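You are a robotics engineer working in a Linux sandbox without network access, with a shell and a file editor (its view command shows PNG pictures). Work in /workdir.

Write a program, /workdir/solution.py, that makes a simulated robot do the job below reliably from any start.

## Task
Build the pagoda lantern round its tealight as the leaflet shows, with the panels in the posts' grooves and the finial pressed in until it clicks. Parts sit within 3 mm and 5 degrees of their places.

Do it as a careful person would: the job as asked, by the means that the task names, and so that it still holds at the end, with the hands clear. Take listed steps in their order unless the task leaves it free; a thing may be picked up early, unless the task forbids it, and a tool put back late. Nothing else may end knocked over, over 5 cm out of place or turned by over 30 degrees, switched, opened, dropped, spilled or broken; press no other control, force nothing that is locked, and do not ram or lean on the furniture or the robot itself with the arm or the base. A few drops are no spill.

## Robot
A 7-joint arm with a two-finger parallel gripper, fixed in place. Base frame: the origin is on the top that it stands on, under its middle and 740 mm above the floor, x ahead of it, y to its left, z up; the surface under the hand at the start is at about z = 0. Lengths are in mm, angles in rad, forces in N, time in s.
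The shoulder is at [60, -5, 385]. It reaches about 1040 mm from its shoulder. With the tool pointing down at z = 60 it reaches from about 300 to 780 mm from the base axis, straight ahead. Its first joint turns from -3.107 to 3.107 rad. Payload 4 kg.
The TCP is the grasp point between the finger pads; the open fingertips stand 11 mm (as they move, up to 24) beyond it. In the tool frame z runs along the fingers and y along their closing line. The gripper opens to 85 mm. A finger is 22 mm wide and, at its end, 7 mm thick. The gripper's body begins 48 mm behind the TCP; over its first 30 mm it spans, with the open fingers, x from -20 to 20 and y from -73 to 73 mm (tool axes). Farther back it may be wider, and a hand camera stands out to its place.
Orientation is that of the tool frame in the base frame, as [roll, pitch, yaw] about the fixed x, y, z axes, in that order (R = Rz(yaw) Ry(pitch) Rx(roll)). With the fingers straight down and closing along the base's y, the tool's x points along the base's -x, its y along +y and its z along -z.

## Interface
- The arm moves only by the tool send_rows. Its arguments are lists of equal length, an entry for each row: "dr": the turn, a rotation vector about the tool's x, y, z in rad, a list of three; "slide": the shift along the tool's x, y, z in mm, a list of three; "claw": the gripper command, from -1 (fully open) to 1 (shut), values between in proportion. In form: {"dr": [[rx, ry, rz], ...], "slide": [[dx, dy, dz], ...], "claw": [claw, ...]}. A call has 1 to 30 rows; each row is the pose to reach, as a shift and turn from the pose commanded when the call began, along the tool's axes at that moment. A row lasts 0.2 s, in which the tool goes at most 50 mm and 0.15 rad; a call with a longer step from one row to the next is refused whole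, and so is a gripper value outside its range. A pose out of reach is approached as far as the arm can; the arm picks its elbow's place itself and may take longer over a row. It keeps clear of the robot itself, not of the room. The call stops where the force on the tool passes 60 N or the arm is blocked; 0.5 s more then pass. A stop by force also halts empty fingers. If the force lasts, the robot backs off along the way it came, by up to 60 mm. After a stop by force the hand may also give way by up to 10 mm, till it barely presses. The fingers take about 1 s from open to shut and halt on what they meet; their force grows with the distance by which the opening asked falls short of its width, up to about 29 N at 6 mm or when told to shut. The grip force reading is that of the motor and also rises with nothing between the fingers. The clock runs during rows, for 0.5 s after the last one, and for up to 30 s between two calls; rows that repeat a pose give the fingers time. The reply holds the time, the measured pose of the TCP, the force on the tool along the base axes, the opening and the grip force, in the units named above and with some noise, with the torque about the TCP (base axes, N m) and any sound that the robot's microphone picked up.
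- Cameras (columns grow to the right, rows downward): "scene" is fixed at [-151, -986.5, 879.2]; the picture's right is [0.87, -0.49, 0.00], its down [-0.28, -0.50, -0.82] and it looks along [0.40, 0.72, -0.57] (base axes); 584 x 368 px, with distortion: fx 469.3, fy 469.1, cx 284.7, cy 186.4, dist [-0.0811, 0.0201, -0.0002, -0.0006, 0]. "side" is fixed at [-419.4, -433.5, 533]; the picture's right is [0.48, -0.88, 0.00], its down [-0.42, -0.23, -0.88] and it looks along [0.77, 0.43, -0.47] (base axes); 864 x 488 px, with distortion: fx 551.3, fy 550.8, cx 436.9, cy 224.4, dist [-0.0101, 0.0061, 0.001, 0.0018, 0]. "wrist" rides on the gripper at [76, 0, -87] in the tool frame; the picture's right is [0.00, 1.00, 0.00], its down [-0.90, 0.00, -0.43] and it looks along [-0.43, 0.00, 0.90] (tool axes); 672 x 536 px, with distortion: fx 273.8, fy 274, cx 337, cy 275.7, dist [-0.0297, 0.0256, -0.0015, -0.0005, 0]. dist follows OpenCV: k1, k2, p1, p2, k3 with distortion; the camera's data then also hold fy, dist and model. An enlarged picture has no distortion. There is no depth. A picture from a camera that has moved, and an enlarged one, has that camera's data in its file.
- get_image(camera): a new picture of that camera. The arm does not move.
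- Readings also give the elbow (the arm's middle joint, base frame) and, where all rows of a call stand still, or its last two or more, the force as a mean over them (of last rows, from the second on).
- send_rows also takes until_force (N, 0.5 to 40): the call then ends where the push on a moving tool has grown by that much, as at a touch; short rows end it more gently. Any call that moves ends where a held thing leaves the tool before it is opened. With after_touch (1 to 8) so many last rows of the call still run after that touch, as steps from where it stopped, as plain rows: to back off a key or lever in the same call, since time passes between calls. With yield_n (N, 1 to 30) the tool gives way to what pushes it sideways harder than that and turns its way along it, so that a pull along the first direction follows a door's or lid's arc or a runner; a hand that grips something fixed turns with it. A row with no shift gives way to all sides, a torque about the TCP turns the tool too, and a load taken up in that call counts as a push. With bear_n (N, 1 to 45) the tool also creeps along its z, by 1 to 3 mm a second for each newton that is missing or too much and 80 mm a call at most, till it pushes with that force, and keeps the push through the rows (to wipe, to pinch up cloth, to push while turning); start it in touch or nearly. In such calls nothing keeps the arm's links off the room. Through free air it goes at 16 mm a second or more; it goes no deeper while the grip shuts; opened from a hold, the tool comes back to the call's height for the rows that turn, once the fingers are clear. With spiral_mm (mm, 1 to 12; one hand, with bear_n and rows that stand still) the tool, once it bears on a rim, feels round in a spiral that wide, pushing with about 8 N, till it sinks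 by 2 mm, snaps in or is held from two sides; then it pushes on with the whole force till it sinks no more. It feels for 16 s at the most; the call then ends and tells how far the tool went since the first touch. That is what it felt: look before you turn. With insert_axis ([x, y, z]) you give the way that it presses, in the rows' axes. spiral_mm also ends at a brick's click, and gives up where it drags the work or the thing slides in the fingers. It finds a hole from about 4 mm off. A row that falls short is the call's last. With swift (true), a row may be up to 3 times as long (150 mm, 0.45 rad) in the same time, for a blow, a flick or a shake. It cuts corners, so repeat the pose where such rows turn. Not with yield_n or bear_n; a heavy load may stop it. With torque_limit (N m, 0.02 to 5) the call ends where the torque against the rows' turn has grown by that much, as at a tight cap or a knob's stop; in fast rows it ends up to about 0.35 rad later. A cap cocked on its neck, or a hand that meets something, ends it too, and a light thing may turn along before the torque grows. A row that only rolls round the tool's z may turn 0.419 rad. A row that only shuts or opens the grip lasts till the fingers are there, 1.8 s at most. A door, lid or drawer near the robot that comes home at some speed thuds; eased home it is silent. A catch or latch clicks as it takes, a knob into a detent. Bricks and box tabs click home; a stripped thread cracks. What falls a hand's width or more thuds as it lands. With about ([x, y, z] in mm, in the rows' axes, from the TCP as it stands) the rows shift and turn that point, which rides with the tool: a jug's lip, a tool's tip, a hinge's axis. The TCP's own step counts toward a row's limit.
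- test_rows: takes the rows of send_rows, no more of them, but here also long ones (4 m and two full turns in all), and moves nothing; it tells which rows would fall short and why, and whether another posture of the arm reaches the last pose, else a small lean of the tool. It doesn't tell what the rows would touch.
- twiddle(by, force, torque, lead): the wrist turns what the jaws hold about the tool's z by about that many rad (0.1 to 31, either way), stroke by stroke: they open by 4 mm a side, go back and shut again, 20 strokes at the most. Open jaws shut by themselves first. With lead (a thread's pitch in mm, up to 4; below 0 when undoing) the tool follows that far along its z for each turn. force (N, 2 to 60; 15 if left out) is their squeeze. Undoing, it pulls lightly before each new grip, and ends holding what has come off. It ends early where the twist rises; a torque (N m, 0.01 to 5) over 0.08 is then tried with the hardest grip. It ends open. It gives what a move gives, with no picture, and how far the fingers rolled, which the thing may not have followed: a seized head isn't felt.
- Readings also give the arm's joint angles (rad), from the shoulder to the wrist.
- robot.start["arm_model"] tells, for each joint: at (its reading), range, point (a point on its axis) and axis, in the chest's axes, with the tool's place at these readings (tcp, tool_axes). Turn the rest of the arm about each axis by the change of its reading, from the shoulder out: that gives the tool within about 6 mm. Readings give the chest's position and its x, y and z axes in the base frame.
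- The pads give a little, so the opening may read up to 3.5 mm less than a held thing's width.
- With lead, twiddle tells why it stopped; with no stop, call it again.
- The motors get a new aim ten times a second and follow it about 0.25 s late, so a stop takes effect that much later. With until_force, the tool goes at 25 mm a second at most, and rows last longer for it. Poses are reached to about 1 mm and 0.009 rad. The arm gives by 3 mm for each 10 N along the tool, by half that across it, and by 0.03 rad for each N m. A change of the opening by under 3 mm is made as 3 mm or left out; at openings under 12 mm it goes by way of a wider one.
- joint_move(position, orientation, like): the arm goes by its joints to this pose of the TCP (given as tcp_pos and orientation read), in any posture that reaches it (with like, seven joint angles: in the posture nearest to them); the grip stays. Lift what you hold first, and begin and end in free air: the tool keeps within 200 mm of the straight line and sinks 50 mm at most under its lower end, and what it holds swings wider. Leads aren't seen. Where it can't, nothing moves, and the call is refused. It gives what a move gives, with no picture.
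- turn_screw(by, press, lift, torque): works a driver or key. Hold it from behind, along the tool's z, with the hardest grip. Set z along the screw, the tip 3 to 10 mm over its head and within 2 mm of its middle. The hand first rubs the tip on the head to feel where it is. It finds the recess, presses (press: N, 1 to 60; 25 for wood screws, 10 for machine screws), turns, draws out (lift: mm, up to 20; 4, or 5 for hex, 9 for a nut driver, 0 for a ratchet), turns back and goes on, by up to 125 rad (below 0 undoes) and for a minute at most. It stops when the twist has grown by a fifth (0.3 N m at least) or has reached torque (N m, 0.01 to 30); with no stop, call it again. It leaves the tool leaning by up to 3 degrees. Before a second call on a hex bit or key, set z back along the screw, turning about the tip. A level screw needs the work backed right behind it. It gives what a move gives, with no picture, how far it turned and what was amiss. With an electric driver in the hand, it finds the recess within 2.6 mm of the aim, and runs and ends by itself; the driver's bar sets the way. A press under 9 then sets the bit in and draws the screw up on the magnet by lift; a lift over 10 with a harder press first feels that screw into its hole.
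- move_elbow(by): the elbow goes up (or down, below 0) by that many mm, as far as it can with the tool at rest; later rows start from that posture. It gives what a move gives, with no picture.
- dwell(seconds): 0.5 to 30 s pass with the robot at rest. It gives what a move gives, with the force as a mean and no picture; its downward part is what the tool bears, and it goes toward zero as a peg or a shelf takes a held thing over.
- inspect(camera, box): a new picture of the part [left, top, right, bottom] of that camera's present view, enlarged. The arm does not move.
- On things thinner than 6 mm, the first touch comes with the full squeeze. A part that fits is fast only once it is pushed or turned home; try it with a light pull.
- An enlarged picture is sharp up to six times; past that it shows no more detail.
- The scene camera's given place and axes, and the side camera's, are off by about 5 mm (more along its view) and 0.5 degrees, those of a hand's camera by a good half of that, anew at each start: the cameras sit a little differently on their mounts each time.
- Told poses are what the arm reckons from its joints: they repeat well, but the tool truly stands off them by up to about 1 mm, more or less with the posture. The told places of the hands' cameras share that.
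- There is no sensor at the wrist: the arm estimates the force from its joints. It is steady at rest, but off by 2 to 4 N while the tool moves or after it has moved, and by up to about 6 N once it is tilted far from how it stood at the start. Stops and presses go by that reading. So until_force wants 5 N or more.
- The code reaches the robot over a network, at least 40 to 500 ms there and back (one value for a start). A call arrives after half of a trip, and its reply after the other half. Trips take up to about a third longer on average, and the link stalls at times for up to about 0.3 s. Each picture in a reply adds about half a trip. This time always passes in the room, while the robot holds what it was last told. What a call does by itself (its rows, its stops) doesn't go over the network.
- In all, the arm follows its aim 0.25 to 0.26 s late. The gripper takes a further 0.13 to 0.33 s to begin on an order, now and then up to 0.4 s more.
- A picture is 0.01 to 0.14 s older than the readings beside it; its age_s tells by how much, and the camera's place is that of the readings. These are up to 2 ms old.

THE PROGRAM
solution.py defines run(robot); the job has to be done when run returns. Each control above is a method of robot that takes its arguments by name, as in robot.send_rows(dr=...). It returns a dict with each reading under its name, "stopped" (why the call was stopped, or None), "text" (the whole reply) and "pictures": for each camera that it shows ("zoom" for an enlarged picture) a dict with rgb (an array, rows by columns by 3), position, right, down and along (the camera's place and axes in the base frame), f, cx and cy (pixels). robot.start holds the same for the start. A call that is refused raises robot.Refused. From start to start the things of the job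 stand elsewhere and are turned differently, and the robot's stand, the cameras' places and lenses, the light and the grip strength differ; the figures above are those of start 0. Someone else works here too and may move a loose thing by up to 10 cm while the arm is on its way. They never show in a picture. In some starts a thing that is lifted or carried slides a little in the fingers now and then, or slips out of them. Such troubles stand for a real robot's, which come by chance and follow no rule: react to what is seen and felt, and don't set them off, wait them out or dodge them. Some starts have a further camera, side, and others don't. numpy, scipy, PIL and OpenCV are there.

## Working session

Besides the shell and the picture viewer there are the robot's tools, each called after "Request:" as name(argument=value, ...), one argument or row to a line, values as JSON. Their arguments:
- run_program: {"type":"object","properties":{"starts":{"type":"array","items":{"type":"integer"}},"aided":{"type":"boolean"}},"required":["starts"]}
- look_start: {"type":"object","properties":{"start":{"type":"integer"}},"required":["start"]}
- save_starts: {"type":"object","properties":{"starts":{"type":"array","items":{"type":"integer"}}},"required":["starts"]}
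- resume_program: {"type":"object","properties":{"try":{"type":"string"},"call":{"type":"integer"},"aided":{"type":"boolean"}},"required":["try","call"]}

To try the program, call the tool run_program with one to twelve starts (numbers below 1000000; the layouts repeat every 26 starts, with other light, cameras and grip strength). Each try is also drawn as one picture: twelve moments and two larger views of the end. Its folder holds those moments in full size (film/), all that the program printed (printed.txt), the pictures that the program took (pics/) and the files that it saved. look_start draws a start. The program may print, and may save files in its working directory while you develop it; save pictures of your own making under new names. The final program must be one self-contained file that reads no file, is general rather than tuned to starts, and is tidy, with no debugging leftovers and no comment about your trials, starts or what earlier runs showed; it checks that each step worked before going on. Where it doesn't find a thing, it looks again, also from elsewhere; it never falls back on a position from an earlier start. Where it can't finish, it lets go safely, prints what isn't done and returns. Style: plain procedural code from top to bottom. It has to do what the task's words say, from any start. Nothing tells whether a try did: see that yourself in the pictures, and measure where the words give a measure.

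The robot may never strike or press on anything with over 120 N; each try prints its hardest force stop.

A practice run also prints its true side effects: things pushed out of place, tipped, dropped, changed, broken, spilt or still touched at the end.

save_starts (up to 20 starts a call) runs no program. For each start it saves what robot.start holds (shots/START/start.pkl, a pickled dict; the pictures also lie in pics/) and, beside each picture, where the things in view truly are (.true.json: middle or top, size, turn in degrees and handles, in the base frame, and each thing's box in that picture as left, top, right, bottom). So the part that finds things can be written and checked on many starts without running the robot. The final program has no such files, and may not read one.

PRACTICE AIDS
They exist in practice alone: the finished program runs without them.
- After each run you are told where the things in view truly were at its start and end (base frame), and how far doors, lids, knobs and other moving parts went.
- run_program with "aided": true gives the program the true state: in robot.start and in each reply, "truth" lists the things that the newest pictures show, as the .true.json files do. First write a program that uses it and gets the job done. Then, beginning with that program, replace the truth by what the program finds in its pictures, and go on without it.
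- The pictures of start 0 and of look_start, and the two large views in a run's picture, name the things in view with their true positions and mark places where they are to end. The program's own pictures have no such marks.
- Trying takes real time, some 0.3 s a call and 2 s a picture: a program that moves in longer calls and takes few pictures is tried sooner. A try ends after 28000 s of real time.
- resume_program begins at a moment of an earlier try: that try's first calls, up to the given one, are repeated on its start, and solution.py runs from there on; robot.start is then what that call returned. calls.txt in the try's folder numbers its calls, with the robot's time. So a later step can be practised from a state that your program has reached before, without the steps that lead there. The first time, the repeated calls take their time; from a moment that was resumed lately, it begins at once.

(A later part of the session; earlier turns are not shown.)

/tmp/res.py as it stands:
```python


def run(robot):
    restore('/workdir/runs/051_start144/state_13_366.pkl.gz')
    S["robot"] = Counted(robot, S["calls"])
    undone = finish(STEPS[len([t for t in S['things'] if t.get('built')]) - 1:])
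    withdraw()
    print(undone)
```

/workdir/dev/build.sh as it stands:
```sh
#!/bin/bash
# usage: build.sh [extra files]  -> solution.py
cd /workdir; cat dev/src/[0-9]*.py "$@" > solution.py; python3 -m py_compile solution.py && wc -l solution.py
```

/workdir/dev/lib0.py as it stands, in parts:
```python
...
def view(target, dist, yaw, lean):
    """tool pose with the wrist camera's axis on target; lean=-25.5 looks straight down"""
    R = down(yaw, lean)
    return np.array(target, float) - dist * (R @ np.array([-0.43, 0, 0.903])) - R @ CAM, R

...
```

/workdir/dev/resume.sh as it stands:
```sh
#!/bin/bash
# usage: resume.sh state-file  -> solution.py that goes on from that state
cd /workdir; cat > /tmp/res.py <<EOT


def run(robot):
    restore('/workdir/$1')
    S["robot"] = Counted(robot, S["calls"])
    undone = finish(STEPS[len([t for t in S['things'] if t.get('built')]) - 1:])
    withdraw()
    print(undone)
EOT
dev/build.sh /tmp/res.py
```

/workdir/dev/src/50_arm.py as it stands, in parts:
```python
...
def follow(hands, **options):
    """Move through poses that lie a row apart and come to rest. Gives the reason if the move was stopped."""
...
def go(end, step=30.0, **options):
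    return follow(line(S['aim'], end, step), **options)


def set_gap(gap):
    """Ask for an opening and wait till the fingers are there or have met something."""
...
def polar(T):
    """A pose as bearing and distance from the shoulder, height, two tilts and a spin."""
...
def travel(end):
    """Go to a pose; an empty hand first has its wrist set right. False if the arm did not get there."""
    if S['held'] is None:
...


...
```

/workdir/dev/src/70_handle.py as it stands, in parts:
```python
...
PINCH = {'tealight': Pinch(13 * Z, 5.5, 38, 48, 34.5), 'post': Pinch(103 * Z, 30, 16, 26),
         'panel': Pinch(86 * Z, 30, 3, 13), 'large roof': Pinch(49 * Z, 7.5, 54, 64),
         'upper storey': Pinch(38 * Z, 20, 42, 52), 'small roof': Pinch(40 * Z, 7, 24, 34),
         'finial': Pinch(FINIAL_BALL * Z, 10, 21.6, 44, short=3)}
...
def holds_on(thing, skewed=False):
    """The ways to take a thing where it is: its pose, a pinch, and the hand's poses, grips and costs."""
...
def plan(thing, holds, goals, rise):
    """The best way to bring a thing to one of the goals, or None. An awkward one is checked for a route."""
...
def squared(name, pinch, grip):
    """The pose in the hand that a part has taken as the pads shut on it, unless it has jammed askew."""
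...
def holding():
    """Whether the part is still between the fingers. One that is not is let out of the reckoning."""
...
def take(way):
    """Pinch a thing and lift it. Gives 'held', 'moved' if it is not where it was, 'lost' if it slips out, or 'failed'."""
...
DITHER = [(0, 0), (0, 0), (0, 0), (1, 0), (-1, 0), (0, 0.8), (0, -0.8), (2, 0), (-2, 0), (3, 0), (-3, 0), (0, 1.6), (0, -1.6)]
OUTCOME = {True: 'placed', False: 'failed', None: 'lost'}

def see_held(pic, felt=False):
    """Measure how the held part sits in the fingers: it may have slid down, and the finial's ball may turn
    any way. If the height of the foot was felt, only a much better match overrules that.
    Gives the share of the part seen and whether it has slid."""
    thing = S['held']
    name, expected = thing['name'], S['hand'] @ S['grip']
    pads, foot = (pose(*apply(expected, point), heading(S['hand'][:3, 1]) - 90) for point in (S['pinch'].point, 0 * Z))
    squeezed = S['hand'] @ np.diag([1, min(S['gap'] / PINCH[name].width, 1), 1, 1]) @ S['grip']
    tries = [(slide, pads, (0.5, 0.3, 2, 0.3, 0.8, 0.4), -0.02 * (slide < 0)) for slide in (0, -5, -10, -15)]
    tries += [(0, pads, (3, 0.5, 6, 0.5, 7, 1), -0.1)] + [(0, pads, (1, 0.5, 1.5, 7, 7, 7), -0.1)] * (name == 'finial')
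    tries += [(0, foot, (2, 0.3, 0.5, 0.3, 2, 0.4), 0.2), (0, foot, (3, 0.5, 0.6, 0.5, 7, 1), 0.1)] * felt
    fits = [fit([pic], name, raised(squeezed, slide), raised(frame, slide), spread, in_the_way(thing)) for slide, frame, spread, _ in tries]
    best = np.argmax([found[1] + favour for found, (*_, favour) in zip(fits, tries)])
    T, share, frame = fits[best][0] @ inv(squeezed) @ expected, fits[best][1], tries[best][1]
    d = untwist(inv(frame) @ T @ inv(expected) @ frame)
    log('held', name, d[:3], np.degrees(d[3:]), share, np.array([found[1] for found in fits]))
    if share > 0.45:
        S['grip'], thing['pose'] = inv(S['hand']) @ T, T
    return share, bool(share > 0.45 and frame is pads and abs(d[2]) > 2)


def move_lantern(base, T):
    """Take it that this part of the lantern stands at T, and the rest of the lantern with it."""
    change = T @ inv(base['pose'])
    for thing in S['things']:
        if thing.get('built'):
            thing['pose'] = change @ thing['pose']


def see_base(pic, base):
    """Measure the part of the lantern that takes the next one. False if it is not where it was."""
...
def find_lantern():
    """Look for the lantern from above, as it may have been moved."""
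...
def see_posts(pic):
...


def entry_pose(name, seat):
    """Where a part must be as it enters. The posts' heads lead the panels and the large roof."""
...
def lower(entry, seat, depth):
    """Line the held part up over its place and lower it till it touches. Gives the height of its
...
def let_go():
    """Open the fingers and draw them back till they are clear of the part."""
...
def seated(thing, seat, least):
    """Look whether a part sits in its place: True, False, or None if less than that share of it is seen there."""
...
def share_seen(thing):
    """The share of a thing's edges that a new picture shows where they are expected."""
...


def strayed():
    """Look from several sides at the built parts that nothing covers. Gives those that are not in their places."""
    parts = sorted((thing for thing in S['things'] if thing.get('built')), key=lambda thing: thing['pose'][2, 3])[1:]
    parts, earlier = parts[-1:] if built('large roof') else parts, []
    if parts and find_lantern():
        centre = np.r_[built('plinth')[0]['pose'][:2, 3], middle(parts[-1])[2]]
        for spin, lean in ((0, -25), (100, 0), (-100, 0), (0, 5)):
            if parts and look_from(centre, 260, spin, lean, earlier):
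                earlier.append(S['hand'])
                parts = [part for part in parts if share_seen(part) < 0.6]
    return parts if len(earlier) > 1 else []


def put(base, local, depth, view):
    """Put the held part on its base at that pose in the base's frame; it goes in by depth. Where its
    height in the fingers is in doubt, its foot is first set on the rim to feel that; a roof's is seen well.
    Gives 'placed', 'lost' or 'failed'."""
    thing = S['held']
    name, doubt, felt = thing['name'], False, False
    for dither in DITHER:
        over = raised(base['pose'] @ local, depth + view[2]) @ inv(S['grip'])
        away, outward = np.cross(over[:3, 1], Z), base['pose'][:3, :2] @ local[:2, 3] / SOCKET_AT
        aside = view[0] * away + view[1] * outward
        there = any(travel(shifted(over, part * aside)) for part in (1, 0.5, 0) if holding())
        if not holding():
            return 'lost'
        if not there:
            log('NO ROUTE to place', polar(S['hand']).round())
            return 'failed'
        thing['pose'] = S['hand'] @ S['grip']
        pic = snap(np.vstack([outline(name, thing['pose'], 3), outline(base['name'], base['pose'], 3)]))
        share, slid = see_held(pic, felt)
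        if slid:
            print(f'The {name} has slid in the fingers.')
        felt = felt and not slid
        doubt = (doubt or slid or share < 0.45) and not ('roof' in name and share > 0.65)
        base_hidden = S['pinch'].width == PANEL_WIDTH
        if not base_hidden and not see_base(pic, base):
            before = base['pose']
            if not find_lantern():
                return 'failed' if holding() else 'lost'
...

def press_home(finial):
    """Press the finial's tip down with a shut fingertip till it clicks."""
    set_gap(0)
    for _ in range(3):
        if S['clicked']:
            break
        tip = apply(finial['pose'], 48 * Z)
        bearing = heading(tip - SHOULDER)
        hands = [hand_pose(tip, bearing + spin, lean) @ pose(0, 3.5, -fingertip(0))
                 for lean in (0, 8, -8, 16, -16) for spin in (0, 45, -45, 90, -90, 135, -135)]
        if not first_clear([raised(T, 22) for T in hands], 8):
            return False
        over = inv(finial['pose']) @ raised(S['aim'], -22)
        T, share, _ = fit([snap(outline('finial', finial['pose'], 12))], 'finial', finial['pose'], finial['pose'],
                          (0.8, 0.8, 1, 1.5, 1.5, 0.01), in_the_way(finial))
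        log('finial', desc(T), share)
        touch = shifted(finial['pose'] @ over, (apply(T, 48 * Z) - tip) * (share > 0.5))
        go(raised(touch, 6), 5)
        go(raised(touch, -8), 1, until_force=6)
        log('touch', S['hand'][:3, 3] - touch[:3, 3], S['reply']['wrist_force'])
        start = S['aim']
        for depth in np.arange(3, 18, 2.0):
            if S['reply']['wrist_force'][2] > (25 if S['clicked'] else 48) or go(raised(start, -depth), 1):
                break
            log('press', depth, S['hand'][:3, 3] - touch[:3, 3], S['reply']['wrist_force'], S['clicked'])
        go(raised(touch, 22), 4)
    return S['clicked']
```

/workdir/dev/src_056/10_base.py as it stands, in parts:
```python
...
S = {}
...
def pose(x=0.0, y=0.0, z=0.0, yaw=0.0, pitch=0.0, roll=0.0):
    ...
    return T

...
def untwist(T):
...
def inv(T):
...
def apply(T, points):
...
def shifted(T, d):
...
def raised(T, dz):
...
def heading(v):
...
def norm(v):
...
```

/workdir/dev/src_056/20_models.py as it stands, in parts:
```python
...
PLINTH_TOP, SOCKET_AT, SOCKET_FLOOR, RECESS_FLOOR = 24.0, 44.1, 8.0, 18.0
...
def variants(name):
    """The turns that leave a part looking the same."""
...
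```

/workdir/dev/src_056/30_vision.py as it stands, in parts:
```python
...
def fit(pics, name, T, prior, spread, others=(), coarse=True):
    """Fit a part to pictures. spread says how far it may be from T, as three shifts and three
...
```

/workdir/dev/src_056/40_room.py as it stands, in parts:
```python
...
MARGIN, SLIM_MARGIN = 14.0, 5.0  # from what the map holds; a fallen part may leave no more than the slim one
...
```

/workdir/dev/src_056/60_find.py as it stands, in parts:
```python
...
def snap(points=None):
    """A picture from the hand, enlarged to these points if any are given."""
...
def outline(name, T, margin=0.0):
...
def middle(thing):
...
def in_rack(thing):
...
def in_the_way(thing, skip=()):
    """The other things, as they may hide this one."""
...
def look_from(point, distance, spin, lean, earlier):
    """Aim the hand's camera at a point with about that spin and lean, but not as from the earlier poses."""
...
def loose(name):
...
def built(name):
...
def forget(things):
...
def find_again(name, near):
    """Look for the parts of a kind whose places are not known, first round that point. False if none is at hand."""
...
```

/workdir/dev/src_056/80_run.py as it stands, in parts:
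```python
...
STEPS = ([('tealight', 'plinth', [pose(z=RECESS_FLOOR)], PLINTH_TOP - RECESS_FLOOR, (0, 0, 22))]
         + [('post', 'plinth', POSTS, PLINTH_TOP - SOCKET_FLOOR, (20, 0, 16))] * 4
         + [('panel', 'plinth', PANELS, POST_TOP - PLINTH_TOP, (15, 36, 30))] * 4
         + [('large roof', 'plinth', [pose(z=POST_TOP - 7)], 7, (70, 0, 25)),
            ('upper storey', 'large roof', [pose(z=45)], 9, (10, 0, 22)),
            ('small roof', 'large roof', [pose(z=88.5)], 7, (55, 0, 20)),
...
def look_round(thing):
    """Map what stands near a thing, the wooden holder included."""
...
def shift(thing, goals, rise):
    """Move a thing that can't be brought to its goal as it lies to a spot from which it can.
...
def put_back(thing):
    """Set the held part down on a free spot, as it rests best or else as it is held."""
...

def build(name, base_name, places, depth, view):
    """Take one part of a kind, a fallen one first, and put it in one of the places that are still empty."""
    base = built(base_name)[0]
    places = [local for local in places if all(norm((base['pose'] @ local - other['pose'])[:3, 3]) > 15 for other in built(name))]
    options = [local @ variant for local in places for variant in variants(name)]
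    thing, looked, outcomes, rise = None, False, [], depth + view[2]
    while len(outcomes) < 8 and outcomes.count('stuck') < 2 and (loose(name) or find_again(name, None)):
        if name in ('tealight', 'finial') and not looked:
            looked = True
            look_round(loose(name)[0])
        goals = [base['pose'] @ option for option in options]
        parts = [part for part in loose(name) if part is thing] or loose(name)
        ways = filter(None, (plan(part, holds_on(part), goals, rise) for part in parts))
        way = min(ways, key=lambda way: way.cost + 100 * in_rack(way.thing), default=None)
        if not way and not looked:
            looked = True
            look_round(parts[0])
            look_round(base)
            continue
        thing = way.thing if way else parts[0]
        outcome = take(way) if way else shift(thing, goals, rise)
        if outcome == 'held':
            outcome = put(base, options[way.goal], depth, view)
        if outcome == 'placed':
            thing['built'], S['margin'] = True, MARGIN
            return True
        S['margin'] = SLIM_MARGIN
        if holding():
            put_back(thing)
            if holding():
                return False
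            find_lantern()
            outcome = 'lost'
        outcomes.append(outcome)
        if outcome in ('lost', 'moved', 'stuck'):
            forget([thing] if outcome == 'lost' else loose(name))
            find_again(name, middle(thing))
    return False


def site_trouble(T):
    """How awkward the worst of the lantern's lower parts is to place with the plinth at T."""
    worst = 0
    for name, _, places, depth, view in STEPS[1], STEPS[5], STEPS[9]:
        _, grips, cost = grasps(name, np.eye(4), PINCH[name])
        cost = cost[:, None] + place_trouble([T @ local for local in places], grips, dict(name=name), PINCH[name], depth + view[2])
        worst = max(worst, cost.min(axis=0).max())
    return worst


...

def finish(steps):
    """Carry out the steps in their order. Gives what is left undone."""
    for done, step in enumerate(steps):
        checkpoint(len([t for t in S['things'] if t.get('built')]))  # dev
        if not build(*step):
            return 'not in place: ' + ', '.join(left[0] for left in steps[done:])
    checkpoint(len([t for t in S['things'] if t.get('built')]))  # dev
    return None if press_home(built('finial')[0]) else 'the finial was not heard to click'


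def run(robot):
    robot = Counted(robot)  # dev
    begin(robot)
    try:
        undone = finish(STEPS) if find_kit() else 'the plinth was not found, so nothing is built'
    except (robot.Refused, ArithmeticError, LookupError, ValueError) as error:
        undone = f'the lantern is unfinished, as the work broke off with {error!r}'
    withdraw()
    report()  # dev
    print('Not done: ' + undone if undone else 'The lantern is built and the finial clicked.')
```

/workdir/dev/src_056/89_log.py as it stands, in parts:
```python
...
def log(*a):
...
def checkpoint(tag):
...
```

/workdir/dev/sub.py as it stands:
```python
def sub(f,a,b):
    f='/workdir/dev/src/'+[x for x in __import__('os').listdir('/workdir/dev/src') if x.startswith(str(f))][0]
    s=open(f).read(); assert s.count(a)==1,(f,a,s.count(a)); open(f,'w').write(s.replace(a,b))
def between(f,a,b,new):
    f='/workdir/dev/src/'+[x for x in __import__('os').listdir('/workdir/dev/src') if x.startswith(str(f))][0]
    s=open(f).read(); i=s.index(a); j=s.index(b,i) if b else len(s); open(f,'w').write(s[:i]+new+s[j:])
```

View /workdir/out/a.png

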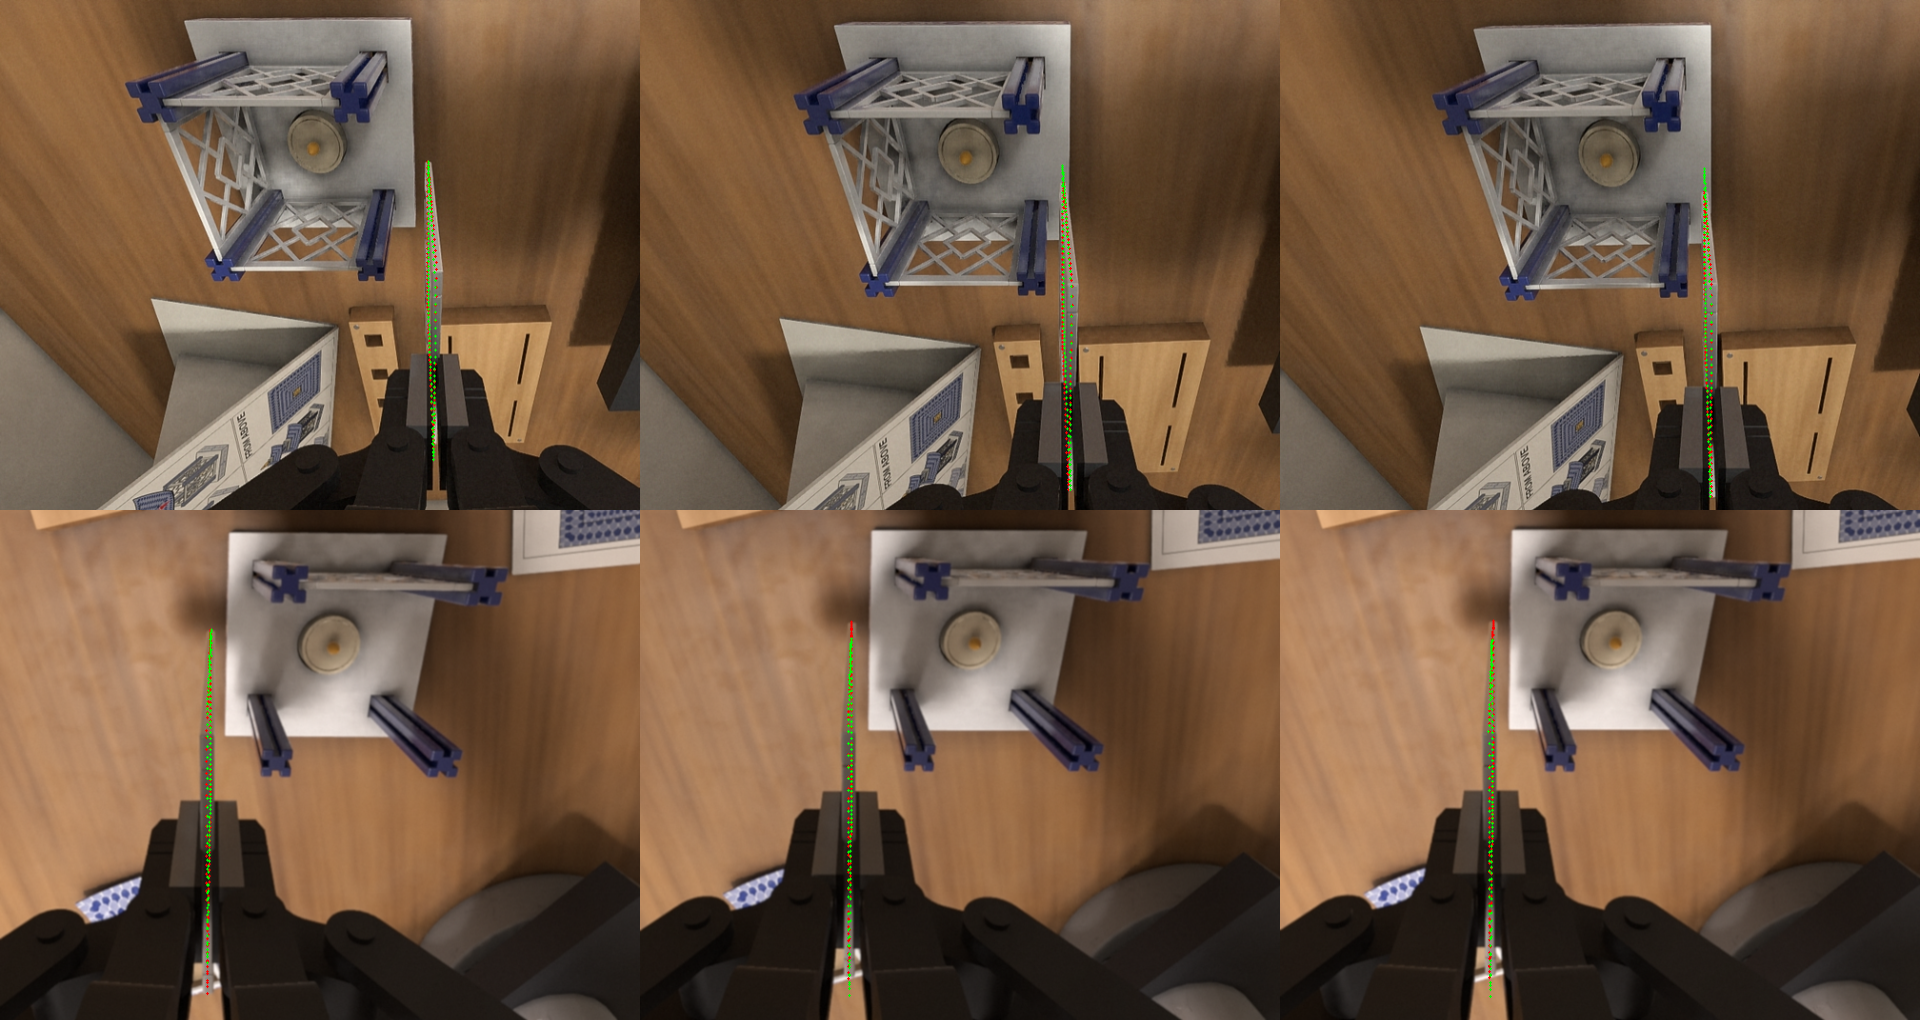

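```bash
cd /workdir; python3 - <<'P'
import glob,collections,numpy as np
per=collections.defaultdict(list); ab=collections.defaultdict(list)
for f in sorted(glob.glob('runs/057_*/log.txt')):
    for l in open(f):
        if 'PROBE' in l:
            w=l.split('PROBE')[1]; a,b=w.split('|'); a=a.split(); done,ok,spin,lean=a[:4]
            if lean=='-25': continue
            for k,t in enumerate(a[4:]):
                n,s=t.split(':'); per[f[5:17],done,k,n].append(float(s))
            for k,t in enumerate(b.split()):
                n,s=t.split(':'); ab[f[5:17],done,k,n].append(float(s))
print(sorted((max(v),v,k) for k,v in per.items())[:8])
print(sorted((max(v),v,k) for k,v in ab.items())[-6:])
P
python3 - <<'P'
exec(open('/workdir/dev/sub.py').read())
between('70',"def see_held(pic, felt=False):","def move_lantern",'''def see_held(pic, felt=False, level=False):
    """Measure how the held part sits in the fingers: it may have slid down, and the finial's ball may turn
    any way. If the height of the foot was felt, or the foot was set level too, only a much better match
    overrules that. Gives the share of the part seen and whether it has slid."""
    thing = S['held']
    name, expected = thing['name'], S['hand'] @ S['grip']
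    pads, foot = (pose(*apply(expected, point), heading(S['hand'][:3, 1]) - 90) for point in (S['pinch'].point, 0 * Z))
    squeezed = S['hand'] @ np.diag([1, min(S['gap'] / PINCH[name].width, 1), 1, 1]) @ S['grip']
    tries = [(slide * Z, pads, (0.5, 0.3, 2, 0.3, 0.8, 0.4), -0.02 * (slide < 0)) for slide in (0, -5, -10, -15)]
    tries += [(0, pads, (3, 0.5, 6, 0.5, 7, 1), -0.1)] + [(0, pads, (1, 0.5, 1.5, 7, 7, 7), -0.1)] * (name == 'finial')
    tries += [(0, foot, (2, 0.3, 0.5, 0.3, 2, 0.4), 0.2), (0, foot, (3, 0.5, 0.6, 0.5, 7, 1), 0.1)] * (felt and not level)
    tries += [(x * foot[:3, 0], foot, (1.5, 0.3, 0.3, 0.3, 0.3, 0.4), 0.2 - 0.003 * abs(x)) for x in range(-15, 16, 3) if level]
    fits = [fit([pic], name, shifted(squeezed, d), shifted(frame, d), spread, in_the_way(thing)) for d, frame, spread, _ in tries]
    best = np.argmax([found[1] + favour for found, (*_, favour) in zip(fits, tries)])
    T, share, frame = fits[best][0] @ inv(squeezed) @ expected, fits[best][1], tries[best][1]
    d = untwist(inv(frame) @ T @ inv(expected) @ frame)
    log('held', name, d[:3], np.degrees(d[3:]), share, np.array([found[1] for found in fits]))
    if share > 0.45:
        S['grip'], thing['pose'] = inv(S['hand']) @ T, T
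    return share, bool(share > 0.45 and frame is pads and abs(d[2]) > 2)


''')
between('70',"def strayed():","def press_home",'''def strayed():
    """Look from several sides at the built parts that nothing covers. Gives those that are not in their places."""
    parts = sorted((thing for thing in S['things'] if thing.get('built')), key=lambda thing: thing['pose'][2, 3])[1:]
    parts, earlier = parts[-1:] if built('large roof') else parts, []
    if parts and find_lantern():
        centre = np.r_[built('plinth')[0]['pose'][:2, 3], middle(parts[-1])[2]]
        for spin in (0, 100, -100, 50, -50):
            if parts and look_from(centre, 260, spin, 3, earlier):
                earlier.append(S['hand'])
                parts = [part for part in parts if share_seen(part) < 0.65]
    log('strayed', [part['name'] for part in parts], len(earlier))
    return parts if len(earlier) > 2 else []


def square_up(T, grip):
    """Stand the held panel at T, where it settles between the opened fingers, and take it anew with that grip."""
    hand = T @ inv(grip)
    go(raised(hand, 130), 15)
    follow([raised(hand, h) for h in np.r_[125:30:-5, 30:-12:-1.5]], until_force=10)
    log('SQUARE', S['hand'][:3, 3] - hand[:3, 3], S['reply']['wrist_force'])
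    if holding() and S['hand'][2, 3] - hand[2, 3] < 35:
        set_gap(S['pinch'].opening)
        go(hand, 3)
        set_gap(S['pinch'].grip)
        S['grip'] = squared('panel', S['pinch'], inv(S['hand']) @ T)
    if holding():
        go(raised(hand, 130), 12)


def put(base, local, depth, view):
    """Put the held part on its base at that pose in the base's frame; it goes in by depth. Where its
    height in the fingers is in doubt, its foot is first set on the rim to feel that; a roof's is seen well.
    A panel, which is seen edge on, is squared up on the plinth's border instead. Gives 'placed', 'lost' or 'failed'."""
    thing, grip, short = S['held'], S['grip'], S['pinch'].short
    name, doubt, felt = thing['name'], False, False
    edge_on = name == 'panel' and not S['pinch'].turn
    doubt = edge_on  # dev
    for dither in DITHER:
        over = raised(base['pose'] @ local, depth + view[2]) @ inv(S['grip'])
        away, outward = np.cross(over[:3, 1], Z), base['pose'][:3, :2] @ local[:2, 3] / SOCKET_AT
        aside = view[0] * away + view[1] * outward
        there = any(travel(shifted(over, part * aside)) for part in (1, 0.5, 0) if holding())
        if not holding():
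            return 'lost'
        if not there:
            log('NO ROUTE to place', polar(S['hand']).round())
            return 'failed'
        thing['pose'] = S['hand'] @ S['grip']
        pic = snap(np.vstack([outline(name, thing['pose'], 3), outline(base['name'], base['pose'], 3)]))
        share, slid = see_held(pic, felt, felt and edge_on)
        if slid:
            print(f'The {name} has slid in the fingers.')
        felt = felt and not slid
        doubt = (doubt or slid or share < 0.45) and not ('roof' in name and share > 0.65)
        base_hidden = name == 'panel' and not edge_on
        if not base_hidden and not see_base(pic, base):
            before = base['pose']
            if not find_lantern():
                return 'failed' if holding() else 'lost'
            if norm(before[:3, 3] - base['pose'][:3, 3]) > 3 or not travel(over):
                continue
        if name in ('panel', 'large roof'):
            see_posts(pic)
        seat, feeling = base['pose'] @ local, doubt and not felt
        if not (feeling and edge_on):
            on_rim = 5 * feeling * over[:3, 1]
            entry = shifted(entry_pose(name, seat), dither[0] * away + dither[1] * over[:3, 1])
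            S['clicked'] = False
            height = lower(shifted(entry, on_rim), shifted(seat, on_rim), depth)
            if not holding():
                return OUTCOME[seated(thing, seat, 0.68)]
            if not feeling and height < min(depth - 2.5 if felt else max(depth - 10, 2.5 + short), 70):
                let_go()
                return OUTCOME[seated(thing, seat, 0.5)]
            log('MISSED', name, height, 'feeling' * feeling)
            doubt, felt = True, bool(feeling or height > depth - 2.5)
            if felt:
                S['grip'] = inv(S['hand']) @ raised(S['hand'] @ S['grip'], depth - height)
            go(raised(S['aim'], view[2] + (0 if felt else depth - height)), 3)
        if edge_on:
            square_up(shifted(seat, 16 * outward), grip)
            felt = True
    return 'failed'


''')
between('80',"def build(name","def site_trouble",'''def build(name, base_name, places, depth, view):
    """Take one part of a kind, a fallen one first, and put it in one of the places that are still empty.
    Breaks off if a mishap has undone an earlier step. False if it has to give up."""
    base = built(base_name)[0]
    places = [local for local in places if all(norm((base['pose'] @ local - other['pose'])[:3, 3]) > 15 for other in built(name))]
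    options = [local @ variant for local in places for variant in variants(name)]
    thing, looked, outcomes, rise = None, False, [], depth + view[2]
    while len(outcomes) < 8 and outcomes.count('stuck') < 2 and (loose(name) or find_again(name, None)):
        if name in ('tealight', 'finial') and not looked:
            looked = True
            look_round(loose(name)[0])
        goals = [base['pose'] @ option for option in options]
        parts = [part for part in loose(name) if part is thing] or loose(name)
        ways = filter(None, (plan(part, holds_on(part), goals, rise) for part in parts))
        way = min(ways, key=lambda way: way.cost + 100 * in_rack(way.thing), default=None)
        if not way and not looked:
            looked = True
            look_round(parts[0])
            look_round(base)
            continue
        thing = way.thing if way else parts[0]
        outcome = take(way) if way else shift(thing, goals, rise)
        carried = outcome == 'held'
        if carried:
            outcome = put(base, options[way.goal], depth, view)
        if outcome == 'placed':
            thing['built'], S['margin'] = True, MARGIN
            return True
        S['margin'] = SLIM_MARGIN
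        if holding():
            put_back(thing)
            if holding():
                return False
            outcome = 'lost'
        outcomes.append('lost' if outcomes[-1:] == [outcome] == ['failed'] else outcome)
        if outcomes[-1] in ('lost', 'moved', 'stuck'):
            forget([thing] if outcomes[-1] == 'lost' else loose(name))
            find_again(name, middle(thing))
        undone = strayed() if carried else []
        forget(undone)
        for part in undone:
            print(f"The {part['name']} has left its place.")
            find_again(part['name'], middle(part))
        if undone:
            return True
    return False


''')
between('80',"def finish(steps):","def run(robot)",'''def steps_left():
    names = [step[0] for step in STEPS]
    return [step for k, step in enumerate(STEPS) if names[:k].count(step[0]) >= len(built(step[0]))]


def finish():
    """Carry out the steps in their order, a few of them twice if need be. Gives what is left undone."""
    for _ in range(len(STEPS) + 6):
        checkpoint(len([t for t in S['things'] if t.get('built')]))  # dev
        if not steps_left() or not build(*steps_left()[0]):
            break
    if steps_left():
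        return 'not in place: ' + ', '.join(step[0] for step in steps_left())
    return None if press_home(built('finial')[0]) else 'the finial was not heard to click'


''')
sub('80',"finish(STEPS) if","finish() if")
P
sed -i "s/finish(STEPS.*/finish()/" dev/resume.sh; dev/build.sh
```

```text
[(0.73, [0.65, 0.73, 0.71], ('057_start205', '11', 0, 'upper_storey')), (0.75, [0.75, 0.64, 0.68], ('057_start188', '11', 0, 'upper_storey')), (0.76, [0.73, 0.62, 0.76], ('057_start168', '7', 3, 'post')), (0.78, [0.78, 0.74, 0.68], ('057_start163', '11', 0, 'upper_storey')), (0.81, [0.69, 0.81, 0.67], ('057_start158', '11', 0, 'upper_storey')), (0.81, [0.81, 0.78, 0.74], ('057_start219', '11', 0, 'upper_storey')), (0.81, [0.81, 0.81], ('057_start219', '12', 0, 'small_roof')), (0.84, [0.8, 0.84, 0.77], ('057_start160', '11', 0, 'upper_storey'))]
[(0.56, [0.46, 0.56, 0.23], ('057_start160', '8', 0, 'panel')), (0.56, [0.56, 0.45, 0.23], ('057_start163', '8', 0, 'panel')), (0.58, [0.2, 0.09, 0.58], ('057_start157', '12', 0, 'finial')), (0.59, [0.45, 0.59, 0.0], ('057_start171', '7', 0, 'panel')), (0.6, [0.6, 0.38, 0.41], ('057_start188', '7', 0, 'panel')), (0.61, [0.45, 0.61, 0.4], ('057_start200', '7', 1, 'panel'))]
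2264 solution.py
```

```bash
cd /workdir && ls && ls dev dev/src && wc -l solution.py && grep -n "# dev" solution.py | head -40
```

```text
__pycache__
dev
out
pics
runs
shots
solution.py
start0
dev:
after.sh
aid.py
build.sh
dims.py
drop.py
dropdata.py
droptest.py
droptest2.py
droptest3.py
ends.sh
ev.sh
final.sh
fv.py
good_023.py
good_026.py
good_030.py
good_034_droptest.py
good_035.py
good_040.py
good_044.py
good_048.py
good_050.py
good_051.py
good_054.py
good_055.py
good_056.py
jt.py
lg.sh
lib0.py
maps.py
meas.py
mem.py
off.py
resume.sh
rp.py
sheet.py
src
src_028
src_042
src_047
src_050
src_052
src_055
src_056
st.py
sub.py
surv.py
t1.py
t10.py
t11.py
t12.py
t13.py
t14.py
t15.py
t16.py
t17.py
t18.py
t19.py
t2.py
t20.py
t21.py
t22.py
t23.py
t24.py
t25.py
t26.py
t27.py
t28.py
t3.py
t30.py
t31.py
t32.py
t33.py
t34.py
t35.py
t36.py
t37.py
t38.py
t39.py
t4.py
t40.py
t41.py
t42.py
t43.py
t44.py
t45.py
t46.py
t47.py
t48.py
t5.py
t6.py
t7.py
t8.py
t9.py
why.py
x1.py

dev/src:
10_base.py
20_models.py
30_vision.py
40_room.py
50_arm.py
55_spot.py
60_find.py
70_handle.py
80_run.py
89_log.py
2264 solution.py
1411:    keep_scene(name, pics, point)  # dev
1734:    e = untwist(inv(entry) @ S['hand'] @ S['grip'])  # dev
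1820:    doubt = edge_on  # dev
2153:        checkpoint(len([t for t in S['things'] if t.get('built')]))  # dev
2162:    robot = Counted(robot)  # dev
2169:    report()  # dev
```

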